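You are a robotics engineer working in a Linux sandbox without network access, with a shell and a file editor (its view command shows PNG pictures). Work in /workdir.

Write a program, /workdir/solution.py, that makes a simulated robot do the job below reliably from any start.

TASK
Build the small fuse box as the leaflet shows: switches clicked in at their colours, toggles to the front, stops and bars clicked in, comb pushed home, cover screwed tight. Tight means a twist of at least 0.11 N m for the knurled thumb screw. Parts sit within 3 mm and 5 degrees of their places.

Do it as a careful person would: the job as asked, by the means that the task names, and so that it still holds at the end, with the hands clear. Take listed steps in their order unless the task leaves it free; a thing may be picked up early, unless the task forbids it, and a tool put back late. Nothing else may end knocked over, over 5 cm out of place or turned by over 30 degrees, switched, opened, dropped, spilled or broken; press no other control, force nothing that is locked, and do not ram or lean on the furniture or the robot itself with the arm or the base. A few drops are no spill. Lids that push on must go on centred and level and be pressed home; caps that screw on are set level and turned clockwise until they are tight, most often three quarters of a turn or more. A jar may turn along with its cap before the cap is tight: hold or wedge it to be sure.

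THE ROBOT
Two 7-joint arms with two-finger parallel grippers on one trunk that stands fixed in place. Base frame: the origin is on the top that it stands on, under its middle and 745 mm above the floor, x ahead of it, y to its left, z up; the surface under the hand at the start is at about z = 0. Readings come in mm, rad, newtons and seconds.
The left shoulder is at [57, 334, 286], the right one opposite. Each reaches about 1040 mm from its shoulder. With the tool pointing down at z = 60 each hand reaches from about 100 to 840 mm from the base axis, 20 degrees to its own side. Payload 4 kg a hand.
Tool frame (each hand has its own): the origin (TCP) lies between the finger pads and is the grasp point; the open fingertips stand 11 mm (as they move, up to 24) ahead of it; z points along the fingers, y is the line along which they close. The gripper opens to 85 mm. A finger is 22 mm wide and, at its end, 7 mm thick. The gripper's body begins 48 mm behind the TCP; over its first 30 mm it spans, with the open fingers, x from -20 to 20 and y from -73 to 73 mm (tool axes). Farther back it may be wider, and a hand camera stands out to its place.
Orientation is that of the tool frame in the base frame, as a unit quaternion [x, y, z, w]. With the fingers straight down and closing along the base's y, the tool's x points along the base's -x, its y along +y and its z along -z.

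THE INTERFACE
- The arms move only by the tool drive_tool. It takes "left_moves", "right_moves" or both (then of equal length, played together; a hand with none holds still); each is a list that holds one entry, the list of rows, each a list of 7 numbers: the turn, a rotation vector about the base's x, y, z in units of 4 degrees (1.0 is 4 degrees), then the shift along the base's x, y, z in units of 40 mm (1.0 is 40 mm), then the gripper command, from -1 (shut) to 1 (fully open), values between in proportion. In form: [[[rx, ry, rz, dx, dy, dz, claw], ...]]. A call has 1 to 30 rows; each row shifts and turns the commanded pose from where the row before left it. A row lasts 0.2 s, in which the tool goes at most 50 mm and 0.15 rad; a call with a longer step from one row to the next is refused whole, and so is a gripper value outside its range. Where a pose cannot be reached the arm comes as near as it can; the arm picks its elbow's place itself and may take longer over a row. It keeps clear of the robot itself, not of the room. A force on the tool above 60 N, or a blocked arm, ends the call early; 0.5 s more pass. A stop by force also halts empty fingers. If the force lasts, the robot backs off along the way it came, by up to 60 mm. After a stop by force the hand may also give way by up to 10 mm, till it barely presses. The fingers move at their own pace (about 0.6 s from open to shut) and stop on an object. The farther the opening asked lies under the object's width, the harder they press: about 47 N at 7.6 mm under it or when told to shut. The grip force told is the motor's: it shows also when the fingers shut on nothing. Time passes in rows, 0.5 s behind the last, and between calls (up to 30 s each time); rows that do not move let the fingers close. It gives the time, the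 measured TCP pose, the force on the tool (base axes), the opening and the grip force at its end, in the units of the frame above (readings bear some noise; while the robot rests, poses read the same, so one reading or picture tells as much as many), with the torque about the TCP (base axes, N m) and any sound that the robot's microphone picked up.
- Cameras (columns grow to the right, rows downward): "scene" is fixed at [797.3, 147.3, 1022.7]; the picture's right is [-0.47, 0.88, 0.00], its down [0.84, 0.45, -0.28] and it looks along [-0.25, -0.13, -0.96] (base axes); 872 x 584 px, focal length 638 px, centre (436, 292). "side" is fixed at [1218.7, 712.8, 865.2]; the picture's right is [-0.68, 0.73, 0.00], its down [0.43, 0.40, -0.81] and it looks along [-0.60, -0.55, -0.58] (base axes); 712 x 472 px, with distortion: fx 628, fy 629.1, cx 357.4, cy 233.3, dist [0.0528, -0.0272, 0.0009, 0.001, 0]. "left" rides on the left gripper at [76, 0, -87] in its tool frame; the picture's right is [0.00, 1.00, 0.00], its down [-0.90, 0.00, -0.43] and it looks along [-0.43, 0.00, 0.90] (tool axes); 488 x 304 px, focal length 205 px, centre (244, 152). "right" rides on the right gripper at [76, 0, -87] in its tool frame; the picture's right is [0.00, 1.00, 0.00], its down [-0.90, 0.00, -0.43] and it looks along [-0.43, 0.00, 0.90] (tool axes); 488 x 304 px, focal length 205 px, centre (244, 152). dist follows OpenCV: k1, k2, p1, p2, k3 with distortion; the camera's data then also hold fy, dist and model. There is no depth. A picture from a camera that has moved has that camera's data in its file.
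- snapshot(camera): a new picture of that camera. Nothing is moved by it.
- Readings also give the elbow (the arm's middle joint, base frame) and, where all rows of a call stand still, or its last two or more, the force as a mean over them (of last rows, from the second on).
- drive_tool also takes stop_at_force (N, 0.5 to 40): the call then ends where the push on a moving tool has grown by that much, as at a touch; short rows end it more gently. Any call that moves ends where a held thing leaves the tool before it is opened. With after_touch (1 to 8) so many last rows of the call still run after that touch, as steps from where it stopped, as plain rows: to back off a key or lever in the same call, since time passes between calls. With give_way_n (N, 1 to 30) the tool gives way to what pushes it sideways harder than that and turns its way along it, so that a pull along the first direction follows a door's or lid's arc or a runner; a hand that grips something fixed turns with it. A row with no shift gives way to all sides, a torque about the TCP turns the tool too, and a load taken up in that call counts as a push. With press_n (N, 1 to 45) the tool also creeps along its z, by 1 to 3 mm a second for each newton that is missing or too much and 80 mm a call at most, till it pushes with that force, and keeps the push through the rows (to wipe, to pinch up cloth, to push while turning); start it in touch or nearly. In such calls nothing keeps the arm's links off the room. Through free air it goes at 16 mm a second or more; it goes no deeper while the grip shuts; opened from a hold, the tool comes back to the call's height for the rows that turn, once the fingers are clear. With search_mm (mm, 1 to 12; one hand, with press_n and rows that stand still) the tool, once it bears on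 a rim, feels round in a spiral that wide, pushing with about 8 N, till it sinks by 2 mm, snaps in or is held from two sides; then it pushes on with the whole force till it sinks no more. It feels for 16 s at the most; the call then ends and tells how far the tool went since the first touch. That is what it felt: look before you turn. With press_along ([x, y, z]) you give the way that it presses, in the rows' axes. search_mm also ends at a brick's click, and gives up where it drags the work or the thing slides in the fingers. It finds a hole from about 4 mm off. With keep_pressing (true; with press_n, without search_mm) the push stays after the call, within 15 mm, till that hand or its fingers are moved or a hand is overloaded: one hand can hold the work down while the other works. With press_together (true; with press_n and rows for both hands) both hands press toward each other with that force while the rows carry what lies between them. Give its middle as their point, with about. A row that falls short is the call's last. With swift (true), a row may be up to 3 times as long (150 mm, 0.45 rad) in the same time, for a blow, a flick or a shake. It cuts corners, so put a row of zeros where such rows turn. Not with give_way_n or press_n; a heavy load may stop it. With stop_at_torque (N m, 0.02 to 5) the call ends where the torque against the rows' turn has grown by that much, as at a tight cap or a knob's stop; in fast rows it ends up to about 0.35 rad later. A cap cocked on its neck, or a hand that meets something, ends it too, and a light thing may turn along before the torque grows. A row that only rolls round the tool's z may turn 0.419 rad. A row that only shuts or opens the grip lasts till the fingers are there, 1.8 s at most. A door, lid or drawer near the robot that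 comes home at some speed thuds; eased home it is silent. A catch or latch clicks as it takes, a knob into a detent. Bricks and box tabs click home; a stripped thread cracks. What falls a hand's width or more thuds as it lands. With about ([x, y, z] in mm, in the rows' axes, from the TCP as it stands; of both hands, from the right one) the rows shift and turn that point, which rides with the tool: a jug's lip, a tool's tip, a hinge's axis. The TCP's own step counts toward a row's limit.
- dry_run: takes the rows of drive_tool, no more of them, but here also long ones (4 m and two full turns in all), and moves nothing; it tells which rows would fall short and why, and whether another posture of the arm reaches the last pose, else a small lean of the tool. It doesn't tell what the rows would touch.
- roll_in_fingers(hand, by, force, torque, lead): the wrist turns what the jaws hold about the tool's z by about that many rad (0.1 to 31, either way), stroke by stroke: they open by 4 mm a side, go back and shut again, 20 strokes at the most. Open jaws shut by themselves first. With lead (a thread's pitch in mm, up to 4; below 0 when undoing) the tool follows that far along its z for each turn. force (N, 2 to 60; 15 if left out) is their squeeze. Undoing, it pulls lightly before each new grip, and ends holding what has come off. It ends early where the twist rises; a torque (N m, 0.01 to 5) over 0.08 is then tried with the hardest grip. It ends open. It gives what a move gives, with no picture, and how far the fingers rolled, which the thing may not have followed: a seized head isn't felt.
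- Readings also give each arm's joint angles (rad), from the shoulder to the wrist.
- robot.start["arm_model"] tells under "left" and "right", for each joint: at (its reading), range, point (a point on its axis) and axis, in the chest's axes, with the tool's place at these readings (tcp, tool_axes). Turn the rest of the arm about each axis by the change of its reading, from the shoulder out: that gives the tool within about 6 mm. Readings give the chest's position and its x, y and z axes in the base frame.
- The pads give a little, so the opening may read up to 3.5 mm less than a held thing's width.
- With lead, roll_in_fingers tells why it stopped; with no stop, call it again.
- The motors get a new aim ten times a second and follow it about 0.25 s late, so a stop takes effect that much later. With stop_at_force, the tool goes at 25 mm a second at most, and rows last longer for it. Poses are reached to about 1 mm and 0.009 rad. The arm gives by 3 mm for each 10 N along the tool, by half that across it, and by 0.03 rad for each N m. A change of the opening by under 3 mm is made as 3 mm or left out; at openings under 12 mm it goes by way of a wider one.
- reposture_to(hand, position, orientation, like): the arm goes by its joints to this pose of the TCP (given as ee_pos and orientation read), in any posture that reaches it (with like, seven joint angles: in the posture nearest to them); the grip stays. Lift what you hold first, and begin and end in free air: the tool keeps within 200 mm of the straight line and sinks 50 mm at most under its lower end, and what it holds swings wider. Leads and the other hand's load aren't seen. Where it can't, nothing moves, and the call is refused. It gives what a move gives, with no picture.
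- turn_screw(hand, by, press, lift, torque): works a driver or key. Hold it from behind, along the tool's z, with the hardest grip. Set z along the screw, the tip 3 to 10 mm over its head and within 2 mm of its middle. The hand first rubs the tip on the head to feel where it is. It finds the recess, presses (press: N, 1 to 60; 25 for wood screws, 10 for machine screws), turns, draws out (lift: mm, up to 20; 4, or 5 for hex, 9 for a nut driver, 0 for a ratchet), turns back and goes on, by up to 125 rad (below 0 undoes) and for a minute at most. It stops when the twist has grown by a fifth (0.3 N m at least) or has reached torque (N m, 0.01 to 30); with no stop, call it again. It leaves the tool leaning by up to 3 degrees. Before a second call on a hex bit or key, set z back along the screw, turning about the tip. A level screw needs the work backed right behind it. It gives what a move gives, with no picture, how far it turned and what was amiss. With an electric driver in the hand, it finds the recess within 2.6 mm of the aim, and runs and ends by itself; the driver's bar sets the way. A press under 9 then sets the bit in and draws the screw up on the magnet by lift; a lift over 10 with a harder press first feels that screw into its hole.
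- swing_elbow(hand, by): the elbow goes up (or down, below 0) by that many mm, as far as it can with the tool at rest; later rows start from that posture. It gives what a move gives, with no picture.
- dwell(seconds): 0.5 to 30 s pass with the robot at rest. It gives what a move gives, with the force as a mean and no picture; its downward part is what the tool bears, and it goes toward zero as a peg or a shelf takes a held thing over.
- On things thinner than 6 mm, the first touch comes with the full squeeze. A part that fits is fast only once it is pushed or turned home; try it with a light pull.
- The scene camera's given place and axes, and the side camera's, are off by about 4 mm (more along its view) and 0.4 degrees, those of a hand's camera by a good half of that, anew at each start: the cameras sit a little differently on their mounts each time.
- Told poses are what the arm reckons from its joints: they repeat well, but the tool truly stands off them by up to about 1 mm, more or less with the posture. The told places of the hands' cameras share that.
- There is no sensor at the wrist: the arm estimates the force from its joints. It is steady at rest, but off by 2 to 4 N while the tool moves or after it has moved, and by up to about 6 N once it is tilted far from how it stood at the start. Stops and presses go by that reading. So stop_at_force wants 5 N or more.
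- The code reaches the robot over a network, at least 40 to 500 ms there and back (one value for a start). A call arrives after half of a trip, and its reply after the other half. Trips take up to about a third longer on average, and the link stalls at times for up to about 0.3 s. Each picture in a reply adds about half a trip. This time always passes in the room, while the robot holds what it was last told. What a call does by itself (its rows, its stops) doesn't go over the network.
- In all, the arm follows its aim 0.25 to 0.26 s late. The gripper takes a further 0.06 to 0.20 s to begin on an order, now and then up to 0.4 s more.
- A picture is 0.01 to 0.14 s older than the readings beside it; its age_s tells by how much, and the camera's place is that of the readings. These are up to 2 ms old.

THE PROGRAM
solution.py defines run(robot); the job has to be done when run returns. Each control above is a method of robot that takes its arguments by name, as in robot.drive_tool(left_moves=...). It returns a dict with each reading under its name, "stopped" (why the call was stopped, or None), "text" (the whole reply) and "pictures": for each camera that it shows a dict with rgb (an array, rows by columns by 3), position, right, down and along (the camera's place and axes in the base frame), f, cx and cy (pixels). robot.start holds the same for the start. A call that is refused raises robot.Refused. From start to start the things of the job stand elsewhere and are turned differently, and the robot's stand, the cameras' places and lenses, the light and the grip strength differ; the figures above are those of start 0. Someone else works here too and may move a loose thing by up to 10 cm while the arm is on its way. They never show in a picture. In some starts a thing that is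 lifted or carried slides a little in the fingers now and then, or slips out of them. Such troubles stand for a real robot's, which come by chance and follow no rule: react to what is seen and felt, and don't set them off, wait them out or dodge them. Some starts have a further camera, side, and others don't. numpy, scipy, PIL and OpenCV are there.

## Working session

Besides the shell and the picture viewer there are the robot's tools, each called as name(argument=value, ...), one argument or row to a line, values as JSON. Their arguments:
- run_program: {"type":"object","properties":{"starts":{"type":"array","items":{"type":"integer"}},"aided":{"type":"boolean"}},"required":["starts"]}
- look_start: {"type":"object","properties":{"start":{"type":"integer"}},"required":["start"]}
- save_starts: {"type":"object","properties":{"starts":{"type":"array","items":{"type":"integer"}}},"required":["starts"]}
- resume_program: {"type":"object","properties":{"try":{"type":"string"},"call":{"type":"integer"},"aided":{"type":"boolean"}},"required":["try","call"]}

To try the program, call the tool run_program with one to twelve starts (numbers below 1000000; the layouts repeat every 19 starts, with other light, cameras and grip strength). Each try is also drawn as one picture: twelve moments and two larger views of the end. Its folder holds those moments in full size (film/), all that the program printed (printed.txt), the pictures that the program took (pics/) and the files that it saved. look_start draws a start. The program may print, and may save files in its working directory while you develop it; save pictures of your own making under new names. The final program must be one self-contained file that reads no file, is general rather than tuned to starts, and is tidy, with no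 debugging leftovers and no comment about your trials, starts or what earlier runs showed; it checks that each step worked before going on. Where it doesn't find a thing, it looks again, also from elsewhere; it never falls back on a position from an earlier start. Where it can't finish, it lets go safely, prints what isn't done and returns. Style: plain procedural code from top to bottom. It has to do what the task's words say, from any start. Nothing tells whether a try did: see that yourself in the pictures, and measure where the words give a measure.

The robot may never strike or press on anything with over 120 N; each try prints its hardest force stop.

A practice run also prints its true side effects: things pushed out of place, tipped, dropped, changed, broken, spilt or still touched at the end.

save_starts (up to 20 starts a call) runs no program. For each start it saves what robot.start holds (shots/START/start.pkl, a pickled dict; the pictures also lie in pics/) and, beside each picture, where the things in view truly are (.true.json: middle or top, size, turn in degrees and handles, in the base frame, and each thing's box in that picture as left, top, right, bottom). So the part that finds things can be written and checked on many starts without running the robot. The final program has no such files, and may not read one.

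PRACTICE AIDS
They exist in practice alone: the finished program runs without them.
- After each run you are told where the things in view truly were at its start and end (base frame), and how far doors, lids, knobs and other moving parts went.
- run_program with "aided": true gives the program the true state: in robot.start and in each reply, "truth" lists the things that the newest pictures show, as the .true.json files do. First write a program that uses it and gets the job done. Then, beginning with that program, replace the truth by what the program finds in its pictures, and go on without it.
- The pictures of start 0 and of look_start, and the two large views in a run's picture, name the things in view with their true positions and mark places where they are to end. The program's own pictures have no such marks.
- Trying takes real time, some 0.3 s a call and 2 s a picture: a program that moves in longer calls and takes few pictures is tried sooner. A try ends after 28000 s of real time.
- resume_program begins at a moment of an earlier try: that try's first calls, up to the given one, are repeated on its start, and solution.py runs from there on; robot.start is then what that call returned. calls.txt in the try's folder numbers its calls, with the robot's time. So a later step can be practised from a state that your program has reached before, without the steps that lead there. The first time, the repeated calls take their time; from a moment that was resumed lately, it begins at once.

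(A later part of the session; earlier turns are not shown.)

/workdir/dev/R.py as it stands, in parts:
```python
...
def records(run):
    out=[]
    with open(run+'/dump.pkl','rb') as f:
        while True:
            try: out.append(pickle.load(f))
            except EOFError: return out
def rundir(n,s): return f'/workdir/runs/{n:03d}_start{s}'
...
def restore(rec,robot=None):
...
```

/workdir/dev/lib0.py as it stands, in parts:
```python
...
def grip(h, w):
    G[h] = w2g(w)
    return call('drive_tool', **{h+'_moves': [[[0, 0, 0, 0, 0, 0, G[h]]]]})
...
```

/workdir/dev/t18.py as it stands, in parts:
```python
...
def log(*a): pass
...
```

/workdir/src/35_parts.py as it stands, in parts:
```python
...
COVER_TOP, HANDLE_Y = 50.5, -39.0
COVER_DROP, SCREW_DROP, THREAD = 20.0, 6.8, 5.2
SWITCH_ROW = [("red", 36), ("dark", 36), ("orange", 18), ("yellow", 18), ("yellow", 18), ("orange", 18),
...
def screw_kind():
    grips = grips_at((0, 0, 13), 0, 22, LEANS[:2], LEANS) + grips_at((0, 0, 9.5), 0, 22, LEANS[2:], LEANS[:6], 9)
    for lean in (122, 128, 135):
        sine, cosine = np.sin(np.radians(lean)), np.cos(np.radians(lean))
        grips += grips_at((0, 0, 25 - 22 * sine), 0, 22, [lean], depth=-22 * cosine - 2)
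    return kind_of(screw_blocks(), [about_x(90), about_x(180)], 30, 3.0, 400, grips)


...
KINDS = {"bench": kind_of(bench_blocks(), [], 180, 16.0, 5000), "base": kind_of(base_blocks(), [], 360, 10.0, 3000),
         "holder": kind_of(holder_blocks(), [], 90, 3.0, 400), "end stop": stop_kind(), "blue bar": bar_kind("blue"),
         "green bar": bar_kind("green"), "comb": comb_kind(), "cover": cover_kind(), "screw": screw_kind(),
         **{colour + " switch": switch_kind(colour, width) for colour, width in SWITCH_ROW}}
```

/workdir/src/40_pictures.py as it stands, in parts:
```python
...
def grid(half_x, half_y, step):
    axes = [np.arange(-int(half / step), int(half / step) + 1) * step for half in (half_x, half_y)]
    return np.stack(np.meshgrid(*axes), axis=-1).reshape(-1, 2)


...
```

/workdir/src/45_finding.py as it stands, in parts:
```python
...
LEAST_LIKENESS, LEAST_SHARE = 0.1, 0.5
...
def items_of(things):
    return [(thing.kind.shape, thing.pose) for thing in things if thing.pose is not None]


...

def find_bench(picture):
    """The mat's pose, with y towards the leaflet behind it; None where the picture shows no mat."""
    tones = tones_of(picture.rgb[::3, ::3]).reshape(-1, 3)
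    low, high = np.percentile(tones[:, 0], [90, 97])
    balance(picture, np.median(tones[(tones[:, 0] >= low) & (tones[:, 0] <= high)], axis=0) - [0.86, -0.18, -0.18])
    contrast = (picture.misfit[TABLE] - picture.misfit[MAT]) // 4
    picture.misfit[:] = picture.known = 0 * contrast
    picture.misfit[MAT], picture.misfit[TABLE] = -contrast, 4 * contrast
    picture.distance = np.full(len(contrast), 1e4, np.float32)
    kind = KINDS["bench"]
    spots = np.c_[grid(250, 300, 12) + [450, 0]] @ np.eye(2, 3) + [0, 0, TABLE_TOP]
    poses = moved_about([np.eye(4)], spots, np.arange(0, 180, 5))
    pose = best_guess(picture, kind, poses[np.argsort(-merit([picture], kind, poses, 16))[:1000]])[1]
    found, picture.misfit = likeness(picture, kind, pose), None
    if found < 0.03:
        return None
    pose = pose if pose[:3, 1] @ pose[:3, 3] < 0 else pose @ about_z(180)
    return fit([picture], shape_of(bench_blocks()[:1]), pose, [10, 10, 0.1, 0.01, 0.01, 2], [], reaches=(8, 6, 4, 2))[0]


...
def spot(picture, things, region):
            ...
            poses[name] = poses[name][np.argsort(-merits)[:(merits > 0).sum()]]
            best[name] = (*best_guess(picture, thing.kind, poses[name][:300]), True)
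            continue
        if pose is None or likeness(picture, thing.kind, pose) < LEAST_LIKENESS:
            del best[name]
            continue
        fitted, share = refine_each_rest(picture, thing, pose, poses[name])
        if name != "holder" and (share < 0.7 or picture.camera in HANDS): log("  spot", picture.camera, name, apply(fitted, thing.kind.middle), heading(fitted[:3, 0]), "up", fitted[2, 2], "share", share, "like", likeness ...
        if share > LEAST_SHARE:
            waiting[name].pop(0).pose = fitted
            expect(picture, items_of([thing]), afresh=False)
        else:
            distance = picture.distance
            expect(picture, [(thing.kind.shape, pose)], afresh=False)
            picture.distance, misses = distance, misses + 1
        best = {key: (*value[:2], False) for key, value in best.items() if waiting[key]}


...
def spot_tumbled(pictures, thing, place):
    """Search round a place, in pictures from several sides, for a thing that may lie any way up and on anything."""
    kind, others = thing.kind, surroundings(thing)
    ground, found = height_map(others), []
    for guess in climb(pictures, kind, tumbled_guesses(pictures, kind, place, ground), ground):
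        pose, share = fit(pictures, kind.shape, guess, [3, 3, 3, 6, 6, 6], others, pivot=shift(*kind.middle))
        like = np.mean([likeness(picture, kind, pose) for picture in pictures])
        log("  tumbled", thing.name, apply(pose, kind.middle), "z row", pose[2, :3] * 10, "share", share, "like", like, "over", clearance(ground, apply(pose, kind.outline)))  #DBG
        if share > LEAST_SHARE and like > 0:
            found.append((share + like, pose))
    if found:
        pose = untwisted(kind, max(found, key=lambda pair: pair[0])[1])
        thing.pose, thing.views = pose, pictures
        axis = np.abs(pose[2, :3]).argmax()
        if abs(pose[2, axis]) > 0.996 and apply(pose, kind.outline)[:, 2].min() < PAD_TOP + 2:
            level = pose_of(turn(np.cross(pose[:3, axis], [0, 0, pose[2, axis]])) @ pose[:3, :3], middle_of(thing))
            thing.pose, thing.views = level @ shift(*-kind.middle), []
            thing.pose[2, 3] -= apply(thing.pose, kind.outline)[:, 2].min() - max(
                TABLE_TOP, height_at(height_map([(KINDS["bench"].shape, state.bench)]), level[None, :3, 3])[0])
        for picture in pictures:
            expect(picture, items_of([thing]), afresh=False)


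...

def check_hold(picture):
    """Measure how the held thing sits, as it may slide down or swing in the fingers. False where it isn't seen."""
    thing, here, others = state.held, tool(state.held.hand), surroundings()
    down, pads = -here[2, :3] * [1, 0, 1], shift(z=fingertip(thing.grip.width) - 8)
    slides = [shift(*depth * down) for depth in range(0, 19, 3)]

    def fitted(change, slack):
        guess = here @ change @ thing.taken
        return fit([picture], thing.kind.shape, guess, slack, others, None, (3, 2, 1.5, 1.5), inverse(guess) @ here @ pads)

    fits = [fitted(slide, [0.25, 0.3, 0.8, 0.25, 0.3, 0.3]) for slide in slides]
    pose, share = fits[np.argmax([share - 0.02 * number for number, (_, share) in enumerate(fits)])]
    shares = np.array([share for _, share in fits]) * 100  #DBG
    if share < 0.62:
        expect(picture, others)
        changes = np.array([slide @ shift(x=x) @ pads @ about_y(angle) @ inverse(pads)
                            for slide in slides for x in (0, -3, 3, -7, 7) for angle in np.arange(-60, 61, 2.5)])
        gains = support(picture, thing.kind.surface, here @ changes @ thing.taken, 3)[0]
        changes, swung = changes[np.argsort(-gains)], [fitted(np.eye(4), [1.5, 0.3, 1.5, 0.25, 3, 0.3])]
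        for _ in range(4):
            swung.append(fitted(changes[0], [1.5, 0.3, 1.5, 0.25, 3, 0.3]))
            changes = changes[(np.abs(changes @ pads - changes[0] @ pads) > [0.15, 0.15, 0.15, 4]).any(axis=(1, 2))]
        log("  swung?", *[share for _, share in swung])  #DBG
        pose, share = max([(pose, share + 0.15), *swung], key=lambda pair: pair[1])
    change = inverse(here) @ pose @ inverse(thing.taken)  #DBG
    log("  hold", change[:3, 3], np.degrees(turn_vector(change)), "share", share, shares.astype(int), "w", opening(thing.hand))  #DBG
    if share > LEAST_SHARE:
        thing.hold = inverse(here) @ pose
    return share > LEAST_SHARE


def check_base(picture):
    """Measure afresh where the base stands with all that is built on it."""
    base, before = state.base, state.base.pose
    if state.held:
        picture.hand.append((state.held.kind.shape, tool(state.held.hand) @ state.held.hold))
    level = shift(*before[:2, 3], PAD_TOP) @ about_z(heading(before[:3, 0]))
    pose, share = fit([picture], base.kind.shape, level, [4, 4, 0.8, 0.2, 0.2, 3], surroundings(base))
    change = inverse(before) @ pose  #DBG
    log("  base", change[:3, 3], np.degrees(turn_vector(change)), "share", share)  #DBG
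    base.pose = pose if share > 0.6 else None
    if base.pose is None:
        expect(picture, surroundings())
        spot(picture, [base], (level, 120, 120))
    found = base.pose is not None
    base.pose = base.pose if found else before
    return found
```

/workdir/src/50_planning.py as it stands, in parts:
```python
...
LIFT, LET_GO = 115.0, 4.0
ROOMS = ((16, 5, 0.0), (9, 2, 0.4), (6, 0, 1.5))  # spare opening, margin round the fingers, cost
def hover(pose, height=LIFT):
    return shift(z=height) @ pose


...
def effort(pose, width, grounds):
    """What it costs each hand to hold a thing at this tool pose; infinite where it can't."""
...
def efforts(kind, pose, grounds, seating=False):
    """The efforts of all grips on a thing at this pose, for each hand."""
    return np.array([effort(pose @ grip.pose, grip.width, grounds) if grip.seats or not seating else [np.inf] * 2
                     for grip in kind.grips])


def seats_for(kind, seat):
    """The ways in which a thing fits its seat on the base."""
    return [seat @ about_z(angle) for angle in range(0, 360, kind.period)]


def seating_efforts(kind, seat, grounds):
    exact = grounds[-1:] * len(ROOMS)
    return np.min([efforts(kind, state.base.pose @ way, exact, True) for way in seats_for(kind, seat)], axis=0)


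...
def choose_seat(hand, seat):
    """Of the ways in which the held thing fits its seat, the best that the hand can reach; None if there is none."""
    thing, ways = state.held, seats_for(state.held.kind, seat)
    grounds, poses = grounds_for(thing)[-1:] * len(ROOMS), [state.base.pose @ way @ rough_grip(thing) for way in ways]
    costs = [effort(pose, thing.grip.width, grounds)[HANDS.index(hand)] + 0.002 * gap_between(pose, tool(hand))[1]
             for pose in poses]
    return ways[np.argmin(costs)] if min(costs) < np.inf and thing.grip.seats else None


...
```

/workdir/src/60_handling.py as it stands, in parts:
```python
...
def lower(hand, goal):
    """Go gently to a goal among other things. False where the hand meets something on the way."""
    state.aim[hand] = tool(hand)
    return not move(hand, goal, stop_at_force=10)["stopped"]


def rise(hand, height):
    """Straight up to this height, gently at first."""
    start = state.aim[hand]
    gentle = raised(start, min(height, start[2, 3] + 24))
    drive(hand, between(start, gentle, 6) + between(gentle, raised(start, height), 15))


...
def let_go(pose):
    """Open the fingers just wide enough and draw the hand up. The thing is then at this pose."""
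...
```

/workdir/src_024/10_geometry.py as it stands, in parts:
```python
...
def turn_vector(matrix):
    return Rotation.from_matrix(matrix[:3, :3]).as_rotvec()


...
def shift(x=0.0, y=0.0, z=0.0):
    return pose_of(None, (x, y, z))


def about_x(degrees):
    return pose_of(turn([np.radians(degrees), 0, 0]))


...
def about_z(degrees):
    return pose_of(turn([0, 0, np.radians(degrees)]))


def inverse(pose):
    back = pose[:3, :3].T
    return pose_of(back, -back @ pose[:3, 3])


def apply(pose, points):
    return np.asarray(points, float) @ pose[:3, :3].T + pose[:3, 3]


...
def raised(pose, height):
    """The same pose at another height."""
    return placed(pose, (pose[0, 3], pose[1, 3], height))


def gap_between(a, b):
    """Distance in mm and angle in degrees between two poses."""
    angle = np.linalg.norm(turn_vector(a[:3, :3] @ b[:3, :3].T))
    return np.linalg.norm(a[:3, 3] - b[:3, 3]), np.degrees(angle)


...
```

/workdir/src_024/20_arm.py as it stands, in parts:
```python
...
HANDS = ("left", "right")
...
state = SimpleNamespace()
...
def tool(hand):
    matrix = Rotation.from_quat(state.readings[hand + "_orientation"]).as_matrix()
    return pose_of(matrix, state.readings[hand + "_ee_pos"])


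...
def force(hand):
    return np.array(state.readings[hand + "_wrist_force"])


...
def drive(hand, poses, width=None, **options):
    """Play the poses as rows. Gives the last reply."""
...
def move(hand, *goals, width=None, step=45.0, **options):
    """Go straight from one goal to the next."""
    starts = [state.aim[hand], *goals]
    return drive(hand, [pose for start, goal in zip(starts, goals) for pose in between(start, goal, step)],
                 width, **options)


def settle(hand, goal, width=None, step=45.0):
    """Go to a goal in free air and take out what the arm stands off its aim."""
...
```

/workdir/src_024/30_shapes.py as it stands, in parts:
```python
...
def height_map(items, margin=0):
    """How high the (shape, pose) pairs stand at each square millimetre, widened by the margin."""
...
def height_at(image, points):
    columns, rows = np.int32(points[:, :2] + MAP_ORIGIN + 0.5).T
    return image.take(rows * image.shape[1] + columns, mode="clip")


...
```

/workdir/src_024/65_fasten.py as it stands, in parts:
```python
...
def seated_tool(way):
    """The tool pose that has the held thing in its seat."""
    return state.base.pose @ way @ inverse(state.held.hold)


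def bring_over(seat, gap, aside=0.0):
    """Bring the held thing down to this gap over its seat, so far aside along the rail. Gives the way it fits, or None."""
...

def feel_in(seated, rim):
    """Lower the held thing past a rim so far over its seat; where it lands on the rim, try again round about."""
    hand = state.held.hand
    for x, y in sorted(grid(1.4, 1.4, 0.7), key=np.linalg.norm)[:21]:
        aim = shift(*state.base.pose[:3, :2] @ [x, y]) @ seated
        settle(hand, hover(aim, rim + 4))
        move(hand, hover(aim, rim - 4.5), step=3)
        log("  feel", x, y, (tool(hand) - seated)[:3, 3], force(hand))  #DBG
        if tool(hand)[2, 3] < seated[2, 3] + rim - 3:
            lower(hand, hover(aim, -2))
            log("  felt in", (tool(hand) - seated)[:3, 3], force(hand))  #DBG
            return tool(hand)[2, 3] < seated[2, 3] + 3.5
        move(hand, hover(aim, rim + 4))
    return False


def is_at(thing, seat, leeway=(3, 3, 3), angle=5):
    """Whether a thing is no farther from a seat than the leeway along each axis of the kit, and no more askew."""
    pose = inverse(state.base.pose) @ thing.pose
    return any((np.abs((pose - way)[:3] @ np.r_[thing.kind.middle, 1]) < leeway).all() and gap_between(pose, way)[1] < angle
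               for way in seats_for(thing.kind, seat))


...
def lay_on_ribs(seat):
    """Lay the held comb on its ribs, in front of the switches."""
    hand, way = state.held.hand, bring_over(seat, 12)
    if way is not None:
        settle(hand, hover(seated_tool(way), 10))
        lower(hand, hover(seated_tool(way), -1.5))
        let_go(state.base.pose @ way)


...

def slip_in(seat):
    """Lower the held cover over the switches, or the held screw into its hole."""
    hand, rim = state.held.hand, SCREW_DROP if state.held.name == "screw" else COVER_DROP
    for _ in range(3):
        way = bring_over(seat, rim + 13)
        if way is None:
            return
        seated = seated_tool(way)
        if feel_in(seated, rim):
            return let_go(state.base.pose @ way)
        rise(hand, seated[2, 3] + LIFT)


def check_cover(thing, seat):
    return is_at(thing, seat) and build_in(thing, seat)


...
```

View /workdir/pics/v.png

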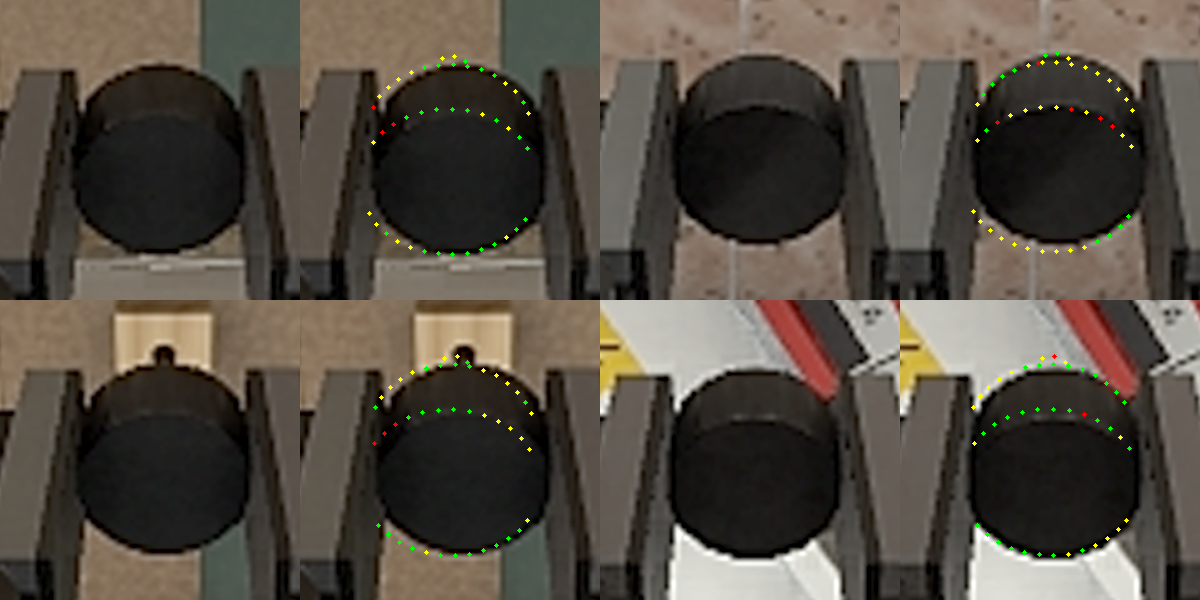

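```bash
cd /workdir && python - <<'E'
import re
def sub(f,a,b,n=1):
    s=open('src/'+f).read(); assert s.count(a)>=1,(f,a); open('src/'+f,'w').write(s.replace(a,b) if n==0 else s.replace(a,b,n))
s=open('src/65_fasten.py').read()
a=s.index('def feel_in('); b=s.index('def is_at(')
s=s[:a]+'''def feel_in(seated, rim, has_taken):
    """Lower the held thing past a rim so far over its seat; where it doesn't go in, try again round about."""
    hand = state.held.hand
    for x, y in sorted(grid(1.4, 1.4, 0.7), key=np.linalg.norm)[:21]:
        aim = shift(*state.base.pose[:3, :2] @ [x, y]) @ seated
        settle(hand, hover(aim, rim + 5))
        move(hand, hover(aim, rim - 4.5), step=3)
        log("  feel", x, y, (tool(hand) - seated)[:3, 3], force(hand))  #DBG
        if tool(hand)[2, 3] < seated[2, 3] + rim - 2 and has_taken(aim):
            return True
        move(hand, raised(state.aim[hand], aim[2, 3] + rim + 5), step=6)
    return False


def sinks_home(seated):
    lower(state.held.hand, hover(seated, -2))
    log("  felt in", (tool(state.held.hand) - seated)[:3, 3], force(state.held.hand))  #DBG
    return tool(state.held.hand)[2, 3] < seated[2, 3] + 3.5


def starts_thread(seated):
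    """Press the held screw lightly into its hole and turn it; a light pull tells whether the thread has taken."""
    hand = state.held.hand
    lower(hand, hover(seated, -5))
    log("  felt in", (tool(hand) - seated)[:3, 3], force(hand))  #DBG
    pressed, axis = hover(tool(hand), -2), shift(*(tool(hand) @ state.held.hold)[:3, 3])
    drive(hand, [axis @ about_z(-angle) @ inverse(axis) @ pressed for angle in np.linspace(0, FIRST_TURN, 6)])
    turned = tool(hand)
    move(hand, hover(turned, 4.5))
    taken = tool(hand)[2, 3] < turned[2, 3] + 1.5
    log("  thread", taken, (turned - seated)[:3, 3], "pulled", (tool(hand) - turned)[:3, 3], force(hand))  #DBG
    move(hand, turned if taken else state.aim[hand])
    return taken


'''+s[b:]
a=s.index('def slip_in('); b=s.index('def check_cover(')
s=s[:a]+'''def slip_in(seat):
    """Lower the held cover over the switches, or start the held screw in its hole."""
    hand = state.held.hand
    rim, has_taken = (SCREW_DROP, starts_thread) if state.held.name == "screw" else (COVER_DROP, sinks_home)
    for _ in range(3):
        way = bring_over(seat, rim + 13)
        if way is None:
            return
        seated = seated_tool(way)
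        if feel_in(seated, rim, has_taken):
            return let_go(state.base.pose @ way)
        rise(hand, seated[2, 3] + LIFT)


'''+s[b:]
s=s.replace('''        lower(hand, hover(seated_tool(way), -1.5))
        let_go''','''        unslid = state.base.pose @ way @ inverse(state.held.taken)
        lower(hand, raised(seated_tool(way), min(seated_tool(way)[2, 3], unslid[2, 3]) - 1.5))
        let_go''')
open('src/65_fasten.py','w').write(s)
sub('35_parts.py','COVER_DROP, SCREW_DROP, THREAD = 20.0, 6.8, 5.2','COVER_DROP, SCREW_DROP, THREAD, FIRST_TURN = 20.0, 6.8, 5.2, 30')
sub('35_parts.py','[about_x(90), about_x(180)], 30, 3.0, 400, grips)','[about_x(90), about_x(180)], FIRST_TURN, 3.0, 400, grips)')
sub('50_planning.py','''def seating_efforts(kind, seat, grounds):
    exact = grounds[-1:] * len(ROOMS)
    return np.min([efforts(kind, state.base.pose @ way, exact, True) for way in seats_for(kind, seat)], axis=0)
''','''def with_first_turn(kind, costs):
    """The costs of the ways to seat a thing, given that a screw is turned on to the next way before it is let go."""
    return np.maximum(costs, np.roll(costs, 1, axis=0)) if kind is KINDS["screw"] else np.array(costs)


def seating_efforts(kind, seat, grounds):
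    exact = grounds[-1:] * len(ROOMS)
    costs = [efforts(kind, state.base.pose @ way, exact, True) for way in seats_for(kind, seat)]
    return with_first_turn(kind, costs).min(axis=0)
''')
sub('50_planning.py','''    costs = [effort(pose, thing.grip.width, grounds)[HANDS.index(hand)] + 0.002 * gap_between(pose, tool(hand))[1]
             for pose in poses]
''','''    costs = with_first_turn(thing.kind, [effort(pose, thing.grip.width, grounds)[HANDS.index(hand)] for pose in poses])
    costs += [0.002 * gap_between(pose, tool(hand))[1] for pose in poses]
''')
E
cat dev/D.py dev/L.py build.py; cat dev/t9.py; cat dev/t18.py
```

```text
"""offline helpers"""
from L import *
from PIL import Image
def loadpic(f):
    f=f.replace('.png','')
    c=json.load(open(f+'.json'));c={k:(np.array(v) if isinstance(v,list) else v) for k,v in c.items()}
    c['rgb']=np.array(Image.open(f+'.png').convert('RGB'));c['file']=f;return c
def proj0(c,P):
    d=np.asarray(P)-c['position'];z=d@c['along']
    return np.stack([c['cx']+c['f']*(d@c['right'])/z,c['cy']+c['f']*(d@c['down'])/z],-1)
def ortho(c,T,ext,s=4,grid=10,gamma=1):
    """plane z=0 of frame T, ext=(x0,x1,y0,y1); image x right, y up"""
    xs=np.arange(ext[0],ext[1],1/s);ys=np.arange(ext[3],ext[2],-1/s)
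    X,Y=np.meshgrid(xs,ys);uv=proj0(c,apply(T,np.stack([X,Y,0*X],-1))).astype(np.float32)-0.5
    im=cv2.remap(c['rgb'],uv[...,0],uv[...,1],cv2.INTER_CUBIC)
    im=(255*(im/255.)**gamma).astype(np.uint8)
    for x in range(int(np.ceil(ext[0]/grid))*grid,int(ext[1]),grid):
        u=int(round((x-ext[0])*s));im[::4,min(u,im.shape[1]-1)]=(0,255,255) if x%(5*grid) else (255,0,255)
        if x%(2*grid)==0: cv2.putText(im,str(x),(u+1,10),0,0.35,(255,0,0),1)
    for y in range(int(np.ceil(ext[2]/grid))*grid,int(ext[3]),grid):
        v=int(round((ext[3]-y)*s));im[min(v,im.shape[0]-1),::4]=(0,255,255) if y%(5*grid) else (255,0,255)
        if y%(2*grid)==0: cv2.putText(im,str(y),(0,v-1),0,0.35,(255,0,0),1)
    return im
def show(ims,cols=2,out='/workdir/pics/v.png'):
    h=max(i.shape[0] for i in ims);w=max(i.shape[1] for i in ims)
    M=np.zeros((h*((len(ims)+cols-1)//cols),w*min(cols,len(ims)),3),np.uint8)
    for k,i in enumerate(ims): M[(k//cols)*h:(k//cols)*h+i.shape[0],(k%cols)*w:(k%cols)*w+i.shape[1]]=i
    Image.fromarray(M).save(out)
def pics(run,cam): return sorted(glob.glob(glob.glob(f'/workdir/runs/{run:03d}_*')[0]+f'/pics/*_{cam}.png'))
"""loads all src files into one namespace, with dev helpers"""
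import glob,os,pickle,sys,json
for _f in sorted(glob.glob('/workdir/src/*.py')):
    exec(compile(open(_f).read(),_f,'exec'),globals())
np.set_printoptions(precision=2, suppress=True, linewidth=170)
def hp(yaw,tilt=0,p=(0,0,0),roll=0): return shift(*p)@about_z(yaw)@about_y(-tilt)@about_x(roll)@POINT_DOWN
def brief(h, tag=''):
    S=state.readings
    extra = [l[:200] for l in S['text'].split('\n') if not l.startswith(('left', 'right', 'chest', 'clock', 'truth'))]
    print(tag, f't={S["clock"]}', tool(h)[:3,3], 'err',tool(h)[:3,3]-state.aim[h][:3,3], 'F', force(h), 'T', S[h+'_ft_torque'], 'w', S[h+'_grip_width'], S[h+'_finger_force'], extra)
def dlook(h,target,dist,yaw,tilt,safe=170,roll=0):
    R=hp(yaw,tilt,roll=roll)
    p=np.array(target)-dist*R[:3,:3]@[-0.25,0,0.968]-R[:3,:3]@[76,0,-87]
    T=placed(R,p); a=state.aim[h]
    move(h,raised(a,max(safe,a[2,3])),raised(T,max(safe,p[2])),T)
    e=tool(h)[:3,3]-p
    print('look',h,p.round(),'err',e,np.degrees(turn_vector(tool(h)@inverse(T))))
    return command('snapshot',camera=h)
def tr(*names):
    for t in state.readings.get('truth') or []:
        if any(n in t['name'] for n in names): print('   T',t['name'],t['centre'],t['yaw'],t['tilt'],{k:v for k,v in t.items() if k not in('name','centre','size','yaw','tilt','box','foot_top_z')} or '')
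def snap(c='scene'): return command('snapshot',camera=c)
def carry(h,T,safe=170,**k):
    a=state.aim[h]; move(h,raised(a,max(safe,a[2,3])),raised(T,max(safe,T[2,3])),**k); settle(h,T)
def short(h,tag=''):
    S=state.readings
    extra = [l[:160] for l in S['text'].split('\n') if not l.startswith(('left_', 'right_', 'chest', 'clock', 'truth')) and 'joints allow' not in l]
    print(tag, tool(h)[:3,3], 'e',(tool(h)[:3,3]-state.aim[h][:3,3]).round(1), 'F', force(h), 'w', S[h+'_grip_width'], extra or '')
def xpush(h,way,most=50,fb=0.25,tag='',n=12,back=True):
    start=state.aim[h]; f0=force(h); way=np.array(way,float); log=[]
    for i in range(n):
        f=force(h)-f0; along=-f@way; side=f+along*way
        move(h,shift(*(way*5+fb*side))@state.aim[h])
        f=force(h)-f0
        log.append(f'{(tool(h)[:3,3]-start[:3,3]).round(1)}{f.round()}')
        heard=[l for l in state.readings['text'].split('\n') if 'heard' in l or 'stopped' in l]
        if heard or -f@way>most: break
    print(tag,' '.join(log),heard,'aim',state.aim[h][:3,3]-start[:3,3],'T',state.readings[h+'_ft_torque'])
    if back: move(h,tool(h))
"""concatenates src/*.py into solution.py; 'final' strips the debug lines"""
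import glob,sys,re
final='final' in sys.argv
parts=[open(f).read().strip('\n') for f in sorted(glob.glob('/workdir/src/*.py'))]
text=parts[0]+'\n\n'+'\n\n\n'.join(parts[1:])+'\n'
if final:
    out=[]
    for l in text.split('\n'):
        if '#DBG' in l:
            rest=l.split('#DBG',1)[1]
            if rest.strip(): out.append(rest)
        else: out.append(l)
    text='\n'.join(out)
open('/workdir/solution.py','w').write(text)
print(len(text.split('\n')),'lines')
from V import *
def log(*a): pass
import L; L.log=log
for d in DATA:
    s=num(d)
    if len(sys.argv)>1 and str(s) not in sys.argv: continue
    reset(s);W,B,T=truth(s);mk();state.held=None
    state.lens=state.cam_in_tool
    p=pic(sorted(glob.glob(d+f'/pics/*_scene.png'))[1])
    state.bench=find_bench(p);spot_missing(p)
    t=time.time();out=[]
    print(s,'views',[[round(heading(v[:3,0])) for v in views_of(h,apply(state.base.pose,[0,0,20]),3,290)] for h in HANDS],end=' ')
    for name,seat,*_ in STEPS:
        for leg in range(4):
            plans=[(*choose_grip(th,seat),th) for th in state.things if th.name==name and th.pose is not None]
            cost,hand,grip,th=min(plans,key=lambda p:p[0],default=(np.inf,0,0,0))
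            if cost==np.inf: out.append(name+' INF');state.things=[x for x in state.things if x is not th];break
            lean=np.degrees(np.arccos(-(th.pose@grip.pose)[2,2]*.99999))
            state.held,th.grip,th.hold,p0,th.pose=th,grip,inverse(grip.pose),th.pose,None
            way=choose_seat(hand,seat)
            out.append(f'{name[:3]}:{hand[0]}{cost:.1f}'+(f'/{lean:.0f}' if lean>2 else ''))
            if way is not None:
                state.held=None;state.base.kind=built_kind(state.base.kind.blocks+[(way@p,*r) for p,*r in th.kind.blocks]);state.things=[x for x in state.things if x is not th];break
            th.origin=p0;th.pose=choose_rest(hand,seat)[0];state.held=None;out[-1]+='>'
    print(' '.join(out),round(time.time()-t))
# plans from every rest of every small kind, at a few places
from V import *
def log(*a): pass
import L; L.log=log
rng=np.random.default_rng(1)
for d in DATA:
    s=num(d)
    if str(s) not in sys.argv: continue
    reset(s);W,B,T=truth(s);mk();state.held=None
    state.lens=state.cam_in_tool
    p=pic(sorted(glob.glob(d+f'/pics/*_scene.png'))[1])
    state.bench=find_bench(p);spot_missing(p)
    for k,(name,seat,*_) in enumerate(STEPS):
        th=[t for t in state.things if t.name==name][0]
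        if k in eval(os.environ.get('K','(8,10,12,14,15)')):
          own=th.pose
          for r,rest in enumerate([None]+th.kind.rests[1:]):
            if rest is None and own is None: continue
            g=grounds_for(th);cand=[q for q in free_poses(th.kind,g) if rest is not None and q[2,:3]@rest[2,:3]>.9]
            th.pose=own if rest is None else cand[rng.integers(len(cand))]
            out=[f'{s} {name} rest{r} {middle_of(th)[:2].round()}'];t=time.process_time()
            for leg in range(5):
                cost,hand,grip=choose_grip(th,seat)
                if cost==np.inf: out.append('INF');break
                lean=np.degrees(np.arccos(-(th.pose@grip.pose)[2,2]*.99999))
                state.held,th.grip,th.hold,p0,th.pose=th,grip,inverse(grip.pose),th.pose,None
                way=choose_seat(hand,seat)
                q=state.base.pose@way if way is not None else None
                if way is None: th.origin=p0;q=choose_rest(hand,seat)[0]
                out.append(f'{hand[0]}{cost:.1f} {lean:.0f}>{np.degrees(np.arccos(-(q@grip.pose)[2,2]*.99999)):.0f}'+('!' if way is not None else str(q[2,:3].round().astype(int)).replace(' ','')))
                state.held=None;th.pose=q
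                if way is not None: break
            print(' '.join(out),f'{time.process_time()-t:.0f}s',flush=True)
        state.base.kind=built_kind(state.base.kind.blocks+[(seat@p,*r) for p,*r in th.kind.blocks]);state.things=[x for x in state.things if x is not th]
```

```bash
cd /workdir/dev && cat > t19.py <<'E'
# check_hold on all held records, for two y slacks
from R import *
import sys,L
src=open('/workdir/src/45_finding.py').read()
a=src.index('def check_hold');b=src.index('def check_base')
code=src[a:b]
res={}
for run,s in eval(sys.argv[1]):
    recs=records(rundir(run,s))
    for rec in recs:
        if not any(rec['held']) or rec['camera']=='scene': continue
        out=[]
        for ys in (0.3,0.8):
            p=restore(rec); t=state.held
            if tool(t.hand)[2,3]<130: break
            L.log=lambda *a:None
            exec(code.replace('[0.25, 0.3, 0.8','[0.25, %s, 0.8'%ys).replace('[1.5, 0.3, 1.5','[1.5, %s, 1.5'%ys).replace('return share > LEAST_SHARE','return share'),vars(L))
            sh=L.check_hold(p); ch=t.hold@inverse(t.taken)
            out.append(f'{sh:.2f} {np.round(ch[:3,3],1)} {np.degrees(turn_vector(ch))[1]:.0f}')
        if out: print(s,rec['call'],t.name,' | '.join(out),flush=True)
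E
(python t19.py "[(24,0),(24,1),(27,8)]" > /tmp/a.txt &  python t19.py "[(24,2),(24,10)]" > /tmp/b.txt; wait); cat /tmp/a.txt /tmp/b.txt | awk '{gsub(/  +/," ");print}' | grep -v "switch" | cut -c1-100; cat /tmp/a.txt /tmp/b.txt | grep switch | awk '{gsub(/  +/," ");print}' | awk 'NR%4==0' | cut -c1-100
```

```text
0 356 end stop 0.77 [ 0. -0.2 0.1] -0 | 0.79 [-0. -0.4 0.1] -0
0 360 end stop 0.62 [-0.1 0. -0.5] -0 | 0.63 [-0.1 0. -0.5] -0
0 400 end stop 0.86 [-0.3 -0.3 1.1] -0 | 0.96 [ 0. -0.7 0.3] -0
0 405 end stop 0.94 [ 0. -0.1 0.2] -0 | 0.97 [ 0. -0.3 0.2] -0
0 472 blue bar 0.75 [-0. 0. 0.2] -0 | 0.74 [-0. 0. 0.2] -0
0 475 blue bar 0.82 [-0.1 0.1 0.1] -0 | 0.82 [-0.1 0.2 0.1] -0
0 514 green bar 0.69 [-0.1 -0.4 -0.3] -0 | 0.75 [-0.1 -0.7 -0.3] -0
0 519 green bar 0.90 [ 0. -0.4 0.1] -0 | 0.92 [ 0. -0.7 0.2] -0
0 556 comb 0.78 [-0.1 0.6 -0. ] -0 | 0.79 [-0.1 0.7 -0.1] -0
0 559 comb 0.68 [-0.2 0.6 -0.5] 0 | 0.67 [-0.2 0.7 -0.5] 0
0 602 cover 0.89 [ 0.4 0. -0.2] 0 | 0.86 [ 0.3 0.1 -0.1] 0
0 607 cover 0.77 [ 0.5 -0.1 -0.6] 0 | 0.76 [ 0.5 -0.4 -0.6] 0
0 626 cover 0.67 [0.2 0.1 0.2] 0 | 0.73 [0.2 0.9 0.2] 0
0 631 cover 0.73 [ 0. -0.1 0.7] 0 | 0.74 [ 0. -0.2 0.7] 0
0 636 cover 0.64 [ 0.2 -0. 0.3] -0 | 0.64 [ 0.2 -0. 0.3] -0
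1 368 end stop 0.80 [-0. 0. 0.2] -0 | 0.80 [-0. 0. 0.2] -0
1 373 end stop 0.69 [-0. 0.1 -0.1] -0 | 0.71 [-0. 0.2 -0.1] -0
1 406 end stop 1.00 [-0.1 0.1 -0.2] -0 | 1.00 [-0.1 0.2 -0.2] -0
1 431 end stop 0.65 [-0. 0.2 -0.2] -0 | 0.72 [-0.1 0.6 -0.1] -0
1 434 end stop 0.79 [ 0.1 0.1 -0.1] -2 | 0.80 [ 0.1 0.2 -0.1] -2
1 467 blue bar 0.93 [0. 0.4 0.3] -0 | 0.94 [0. 0.6 0.3] -0
1 472 blue bar 0.88 [-0. 0.2 2.9] 0 | 0.90 [-0. 0.3 2.9] 0
1 507 green bar 0.79 [-0.2 0. -0.7] -0 | 0.81 [-0.2 0.1 -0.7] 0
1 512 green bar 0.93 [-0.1 0. 0.2] 0 | 0.93 [-0.1 0. 0.2] 0
1 533 green bar 0.99 [-0.1 -0. -0.4] -0 | 0.99 [-0.1 -0.1 -0.4] -0
1 540 green bar 0.94 [0.1 0. 0.5] -0 | 0.93 [0.1 0.2 0.5] -0
1 560 green bar 0.79 [0.1 0.6 0.1] -0 | 0.91 [0.1 1. 0.2] -0
1 565 green bar 0.85 [-0. 0.3 0.1] -0 | 0.84 [-0. 0.4 0.1] -0
1 604 comb 0.79 [-0. -0.2 0.1] -0 | 0.79 [-0. -0.3 0.1] -0
1 609 comb 0.93 [-0.1 0.3 2.6] 0 | 0.88 [-0.1 0.3 2.6] 0
1 651 cover 0.85 [-0.2 0.1 -0.1] 0 | 0.84 [-0.2 0.3 -0.2] 0
1 656 cover 0.79 [-1.2 0.1 -0.4] -0 | 0.79 [-1.3 0.2 -0.4] -0
1 677 cover 0.69 [-0. 0. 0.1] 0 | 0.66 [-0. 0.3 0.1] 0
1 682 cover 0.72 [-1.1 -0.1 -0.3] -0 | 0.76 [-0.5 -0.5 -0.7] -0
1 686 cover 0.67 [-0.3 -0. -0.2] -0 | 0.67 [-0.3 -0. -0.2] -0
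1 732 screw 0.67 [-0. -0.1 -0.1] 0 | 0.65 [-0. -0.3 -0.2] 0
1 737 screw 0.77 [-6.5 -0.1 1.1] 18 | 0.73 [-6.3 -0.2 1. ] 18
1 740 screw 0.81 [9.3 0. 2.8] -33 | 0.77 [-6.9 -0.3 0.8] 16
1 745 screw 0.69 [-1.7 0. 2.5] 0 | 0.73 [-1.7 0. 2.5] 0
1 748 screw 0.73 [-0. -0. -0.] -0 | 0.75 [-6.7 0.5 0.9] 16
8 587 screw 0.74 [-0. 0.1 -0.1] -0 | 0.87 [-0. 0.8 -0.1] -0
8 591 screw 0.72 [-0.1 0. 2.6] -0 | 0.72 [0.1 0.5 0.8] -0
8 596 screw 0.74 [-0.1 0.1 2.6] -0 | 0.70 [0.1 0.6 0.5] -0
8 664 screw 0.72 [0. 0.1 0.1] -0 | 0.78 [0. 0.9 0.2] -0
8 667 screw 0.82 [-0.1 0.2 -0.4] -0 | 0.87 [-0.1 0.5 -0.5] -0
8 670 screw 0.90 [-0. 0.1 -0.2] -0 | 0.93 [-0. 0.4 -0.3] -0
2 403 end stop 0.58 [-0.4 0.3 -0.6] -1 | 0.75 [-1. 0.9 0.1] -1
2 408 end stop 0.64 [0. 0.1 0.2] -0 | 0.67 [-0. 0.3 0.2] -0
2 444 end stop 0.74 [-0.2 0.3 1.8] -0 | 0.74 [0.1 0.5 0.8] -0
2 449 end stop 0.75 [ 0. -0. 0.5] -0 | 0.74 [ 0. -0.1 0.5] -0
2 483 blue bar 0.91 [ 0. -0.1 0.3] -0 | 0.95 [ 0. -0.3 0.4] -0
2 488 blue bar 0.96 [-0.1 0.1 0.2] -0 | 0.96 [-0. 0.1 0.2] -0
2 520 green bar 0.81 [ 0.1 -0.2 0.6] 0 | 0.79 [-0.1 -0.3 2.8] -0
2 525 green bar 0.89 [-0. 0.1 0.2] -0 | 0.89 [-0. 0.1 0.2] -0
2 554 comb 0.83 [-0. -0.1 0. ] -0 | 0.85 [-0. -0.2 0. ] -0
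2 559 comb 0.70 [ 0. -0.2 0.3] 0 | 0.82 [ 0. -0.5 0.2] 0
2 577 comb 0.82 [ 0.1 -0.6 0.2] -0 | 0.81 [ 0.1 -0.7 0.2] -0
2 580 comb 0.76 [-0.1 -0.1 0.1] -0 | 0.76 [-0.1 -0.1 0.1] -0
2 648 cover 0.67 [ 0.2 -0. 0.4] -0 | 0.67 [0.2 0.1 0.4] -0
2 651 cover 0.71 [ 0.4 0. -0. ] -0 | 0.71 [ 0.4 0.2 -0. ] -0
2 656 cover 0.67 [0.2 0. 0.3] -0 | 0.67 [0.2 0.3 0.3] -0
2 710 screw 0.48 [0. 0. 0.] 0 | 0.48 [0. 0. 0.] 0
2 715 screw 0.84 [-6.9 0.1 -0.7] 13 | 0.85 [-6.9 0.1 -0.6] 13
10 348 end stop 0.88 [-0.1 0. -0.2] -0 | 0.87 [-0.1 0.1 -0.2] -0
10 353 end stop 0.66 [-0.1 -0.1 -0.6] -0 | 0.65 [-0.1 -0.2 -0.6] -0
10 389 end stop 0.89 [-0. -0.1 0. ] -0 | 0.89 [-0. -0.1 0. ] -0
10 394 end stop 0.68 [-0. 0.3 -0.1] -0 | 0.68 [-0. 0.5 -0.1] -0
10 415 end stop 0.97 [-0.2 0. 1.3] -0 | 0.97 [-0.2 0.1 1.3] -0
10 420 end stop 0.93 [0. 0.1 0.5] -0 | 0.94 [0. 0.2 0.5] -0
10 451 blue bar 0.95 [-0. -0.1 0.2] 0 | 0.95 [-0. -0.1 0.2] 0
10 456 blue bar 0.87 [ 0. -0.2 0.1] -0 | 0.88 [ 0. -0.2 0.1] -0
10 488 green bar 0.68 [-0.2 0.1 -0.5] -0 | 0.69 [-0.2 0.2 -0.5] -0
10 493 green bar 0.68 [-0.2 0. -0.7] -0 | 0.68 [-0.2 0.3 -0.7] -0
10 514 green bar 0.85 [-0. 0. 0.3] -0 | 0.86 [-0. 0. 0.3] -0
10 517 green bar 0.89 [ 0. -0.1 0.3] 0 | 0.91 [ 0. -0.2 0.3] 0
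10 551 comb 0.73 [-0.2 -0. -0.6] -0 | 0.74 [-0.2 -0. -0.6] -0
10 556 comb 0.79 [-0. 0.8 -0.3] -0 | 0.80 [-0. 0.9 -0.2] -0
10 598 cover 0.70 [ 0.1 -0. 0.4] 0 | 0.71 [ 0.1 -0.1 0.4] 0
10 603 cover 0.75 [ 0.4 -0.1 -0.4] 0 | 0.77 [ 0.3 -0.4 -0.4] 0
10 608 cover 0.70 [ 0.3 -0.1 0.1] 0 | 0.69 [ 0.2 -0.4 0.1] 0
10 631 screw 0.89 [-0.1 0. -0.5] -0 | 0.93 [-0.1 0.1 -0.5] -0
10 636 screw 0.73 [-0.1 -0.1 -0.8] 0 | 0.76 [-0.1 -0.2 -0.8] 0
10 641 screw 0.65 [ 0. -0. 0.5] 0 | 0.65 [ 0. -0. 0.5] 0
10 646 screw 0.87 [-0.1 0. -0.5] -0 | 0.87 [-0.1 0.1 -0.5] -0
10 653 screw 0.72 [-1.4 0.1 -0.7] 1 | 0.85 [-1.5 0.7 -0.7] 1
0 96 dark switch 0.79 [ 0.3 -0.9 0.9] 0 | 0.80 [ 0.3 -1. 0.9] 0
0 177 yellow switch 0.80 [ 0.2 -0.3 1. ] -0 | 0.78 [ 0.2 -0.5 1. ] -0
0 247 orange switch 0.74 [ 0.1 -0.3 2.4] 0 | 0.62 [ 0.1 -0.5 2.3] 0
0 322 purple switch 0.71 [ 0.1 -0.5 0.4] 0 | 0.70 [ 0.2 -0.7 0.4] 0
1 102 dark switch 0.79 [ 0.2 -0. 0.4] -0 | 0.79 [ 0.2 -0. 0.4] -0
1 179 yellow switch 0.74 [ 0.3 -0.1 0.6] -0 | 0.74 [ 0.3 -0.2 0.5] -0
1 258 orange switch 0.74 [0.2 0.1 0.5] -0 | 0.73 [0.2 0.1 0.5] -0
1 335 purple switch 0.70 [ 0.2 0.2 -0. ] -0 | 0.71 [0.2 0.3 0. ] -0
2 94 dark switch 0.81 [-3. -0.2 0.5] 0 | 0.80 [-2.9 -0.2 0.4] 0
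2 148 dark switch 0.75 [-0.3 -0.2 -0.2] -0 | 0.74 [-0.3 -0.3 -0.3] -0
2 223 yellow switch 0.82 [-0.1 -0.1 0.3] -0 | 0.81 [-0.1 -0.1 0.3] -0
2 298 orange switch 0.81 [-0.1 -0.2 0.1] -0 | 0.80 [-0.1 -0.2 0.1] -0
2 373 purple switch 0.74 [-0.2 -0.3 -0.3] -0 | 0.75 [-0.2 -0.4 -0.3] -0
10 91 dark switch 0.69 [-0.1 0.9 -0.3] -0 | 0.71 [-0.2 1.1 -0.1] -0
10 166 yellow switch 0.74 [0. 0.6 0.2] -0 | 0.78 [0. 0.9 0.1] -0
10 242 orange switch 0.66 [-0.1 0.5 -0.1] -0 | 0.69 [-0.1 0.7 -0.1] -0
10 314 purple switch 0.68 [ 0. 0.4 -0.1] -0 | 0.71 [ 0. 0.5 -0.1] -0
```

```bash
cd /workdir && python - <<'E'
def sub(f,a,b,n=1):
    s=open('src/'+f).read(); assert s.count(a)>=1,(f,a); open('src/'+f,'w').write(s.replace(a,b) if n==0 else s.replace(a,b,n))
sub('45_finding.py','[0.25, 0.3, 0.8, 0.25, 0.3, 0.3]','[0.25, 0.7, 0.8, 0.25, 0.3, 0.3]')
sub('45_finding.py','[1.5, 0.3, 1.5, 0.25, 3, 0.3]','[1.5, 0.7, 1.5, 0.25, 3, 0.3]',0)
sub('45_finding.py','''def find_bench(picture):''','''def is_buried(kind, pose):
    """Whether much of a thing at this pose would be inside the base and what is built on it."""
    points = apply(pose, kind.outline)
    return np.mean(points[:, 2] < height_at(height_map(items_of([state.base])), points) - 3) > 0.4


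def find_bench(picture):''')
sub('45_finding.py','''        if share > LEAST_SHARE:
            waiting[name]''','''        if share > LEAST_SHARE and not is_buried(thing.kind, fitted):
            waiting[name]''')
sub('45_finding.py','if share > LEAST_SHARE and like > 0:','if share > LEAST_SHARE and like > 0 and not is_buried(kind, pose):')
E
sed -n 95,170p src/30_shapes.py; echo "{'resume':24}" > dev/test.txt; python build.py
```

```text
            directions.append(np.concatenate(tangents) @ pose[:3, :3].T)
            numbers.append(np.full(len(places[-1]), number))
    return np.concatenate(places), np.concatenate(directions), np.concatenate(numbers)


def surface_points(shape, count):
    """About so many points spread over the outside: places, normals, the area each stands for, colours."""
    faces = []
    for pose, half, is_round, colour in zip(shape.poses, shape.halves, shape.rounds, shape.colours):
        for axis in (2,) if is_round else range(3):
            area = (np.pi if is_round else 4) * half.prod() / half[axis]
            faces += [(area, pose, half, is_round, colour, axis, side) for side in (1, -1)]
        if is_round:
            faces.append((4 * np.pi * half[0] * half[2], pose, half, True, colour, 0, 0))
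    share, columns = sum(face[0] for face in faces) / count, []
    for area, pose, half, is_round, colour, axis, side in faces:
        if area < 0.1 * share:
            continue
        number = int(area / share) + 1
        even, mixed = spread(number, 1), (np.arange(number) * 1.236068 + 1) % 2 - 1
        if is_round:
            ring = np.c_[np.cos(np.pi * mixed), np.sin(np.pi * mixed), 0 * even]
            normals = 0 * ring + [0, 0, side] if side else ring
            points = normals + (ring * np.sqrt((even[:, None] + 1) / 2) if side else np.outer(even, [0, 0, 1]))
        else:
            normals = np.tile(side * np.eye(3)[axis], (number, 1))
            points = normals.copy()
            points[:, [k for k in np.argsort(-half) if k != axis]] = np.c_[even, mixed]
        columns.append((apply(pose, points * half), normals @ pose[:3, :3].T, np.full(number, area / number),
                        np.full(number, colour)))
    places, normals, areas, colours = map(np.concatenate, zip(*columns))
    outside = ~within(shape, places + 0.05 * normals)
    return SimpleNamespace(places=places[outside], normals=normals[outside], areas=areas[outside],
                           colours=colours[outside])


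def within(shape, points, margin=0.0):
    """Which points lie in the shape, or no farther than the margin from it."""
    local = np.abs((points - shape.poses[:, None, :3, 3]) @ shape.poses[:, :3, :3])
    local[shape.rounds, :, 0] = np.linalg.norm(local[shape.rounds, :, :2], axis=2)
    return (local < shape.halves[:, None] + margin).all(axis=2).any(axis=0)


def corners(shape):
    signs = np.indices((2, 2, 2)).reshape(3, -1).T * 2 - 1
    return np.concatenate([apply(pose, signs * half) for pose, half in zip(shape.poses, shape.halves)])


def outline_points(shape, spacing):
    """Points that stand for the shape when it is tested for room."""
    edges = edge_points(shape, np.array([1e4, 0, 0]), spacing)[0]
    return np.r_[edges, surface_points(shape, len(edges) // 2).places]


def height_map(items, margin=0):
    """How high the (shape, pose) pairs stand at each square millimetre, widened by the margin."""
    image = np.zeros((1800, 1400), np.float32)
    shape = joined(items)
    outlines = corners(shape).reshape(-1, 8, 3)
    for number in np.flatnonzero(shape.rounds & (shape.poses[:, 2, 2] > 0.99)):
        ring = [about_z(45 * corner)[:3, 0] * 1.05 + [0, 0, 1] for corner in range(8)]
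        outlines[number] = apply(shape.poses[number], ring * shape.halves[number])
    for outline in outlines[np.argsort(outlines[:, :, 2].max(axis=1))]:
        hull = cv2.convexHull(np.int32(16 * (outline[:, :2] + MAP_ORIGIN)))
        cv2.fillConvexPoly(image, hull, outline[:, 2].max(), shift=4)
    return cv2.dilate(image, cv2.getStructuringElement(cv2.MORPH_ELLIPSE, (2 * margin + 1, 2 * margin + 1)))


def height_at(image, points):
    columns, rows = np.int32(points[:, :2] + MAP_ORIGIN + 0.5).T
    return image.take(rows * image.shape[1] + columns, mode="clip")


def clearance(image, points):
    """How far the points stay over a height map."""
    return (points[:, 2] - height_at(image, points)).min()
1949 lines
```

```bash
cd /workdir && python - <<'E'
def sub(f,a,b,n=1):
    s=open('src/'+f).read(); assert s.count(a)>=1,(f,a); open('src/'+f,'w').write(s.replace(a,b) if n==0 else s.replace(a,b,n))
sub('45_finding.py','''    points = apply(pose, kind.outline)
    return np.mean(points[:, 2] < height_at(height_map(items_of([state.base])), points) - 3) > 0.4
''','''    points, base = apply(pose, kind.outline), items_of([state.base])
    return bool(base) and np.mean(points[:, 2] < height_at(height_map(base), points) - 3) > 0.4
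''')
E
python build.py
```

```text
1949 lines
```

resume_program(
  try="024_start2",
  call=664,
)

```text
start 2: the program ran to its end; ended at 2098 s after 740 calls; force stops 0; side effects: none; picture: runs/031_start2/film.png
truly, at the start (base frame, mm): fuse box base middle [497.0, -12.0, 46.0], turned 135.0 degrees; busbar comb middle [813.0, -170.0, 16.0], turned 135.0 degrees; fuse box cover middle [677.0, -242.0, 43.0], turned 135.0 degrees; main switch middle [348.0, 171.0, 46.0], turned 135.0 degrees; earth trip middle [314.0, 226.0, 27.0], turned 108.0 degrees; orange breaker middle [308.0, 46.0, 46.0], turned 135.0 degrees; yellow breaker middle [272.0, 81.0, 46.0], turned 135.0 degrees; yellow breaker middle [390.0, 129.0, 46.0], turned 135.0 degrees; orange breaker middle [201.0, 152.0, 46.0], turned 135.0 degrees; purple breaker middle [237.0, 117.0, 46.0], turned 135.0 degrees; purple breaker middle [166.0, 187.0, 46.0], turned 135.0 degrees; rail end stop middle [234.0, 255.0, 26.0], turned -135.0 degrees; rail end stop middle [264.0, 285.0, 26.0], turned -135.0 degrees; neutral bar middle [424.0, 219.0, 20.0], turned 135.0 degrees; earth bar middle [343.0, 301.0, 20.0], turned 135.0 degrees; knurled thumb screw middle [730.0, -101.0, 22.0], turned -170.0 degrees
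truly, at the end (base frame, mm): fuse box base middle [495.0, -16.0, 46.0], turned 135.0 degrees; busbar comb middle [503.0, 30.0, 56.0], turned 135.0 degrees; fuse box cover middle [495.0, -15.0, 67.0], turned 135.0 degrees; main switch middle [542.0, -70.0, 72.0], turned 135.0 degrees; earth trip middle [517.0, -45.0, 72.0], turned 135.0 degrees; orange breaker middle [498.0, -26.0, 72.0], turned 135.0 degrees; yellow breaker middle [472.0, 0.0, 72.0], turned 135.0 degrees; yellow breaker middle [485.0, -13.0, 72.0], turned 135.0 degrees; orange breaker middle [460.0, 12.0, 72.0], turned 135.0 degrees; purple breaker middle [447.0, 25.0, 72.0], turned 135.0 degrees; purple breaker middle [434.0, 38.0, 72.0], turned 135.0 degrees; rail end stop middle [558.0, -86.0, 52.0], turned 135.0 degrees; rail end stop middle [425.0, 48.0, 52.0], turned -45.0 degrees; neutral bar middle [476.0, -105.0, 44.0], turned 135.0 degrees; earth bar middle [406.0, -34.0, 45.0], turned 135.0 degrees; knurled thumb screw middle [412.0, 61.0, 85.0], turned -166.0 degrees
record 2.2999999999999545 /workdir/runs/024_start2 669 1007.8 1006.3
```

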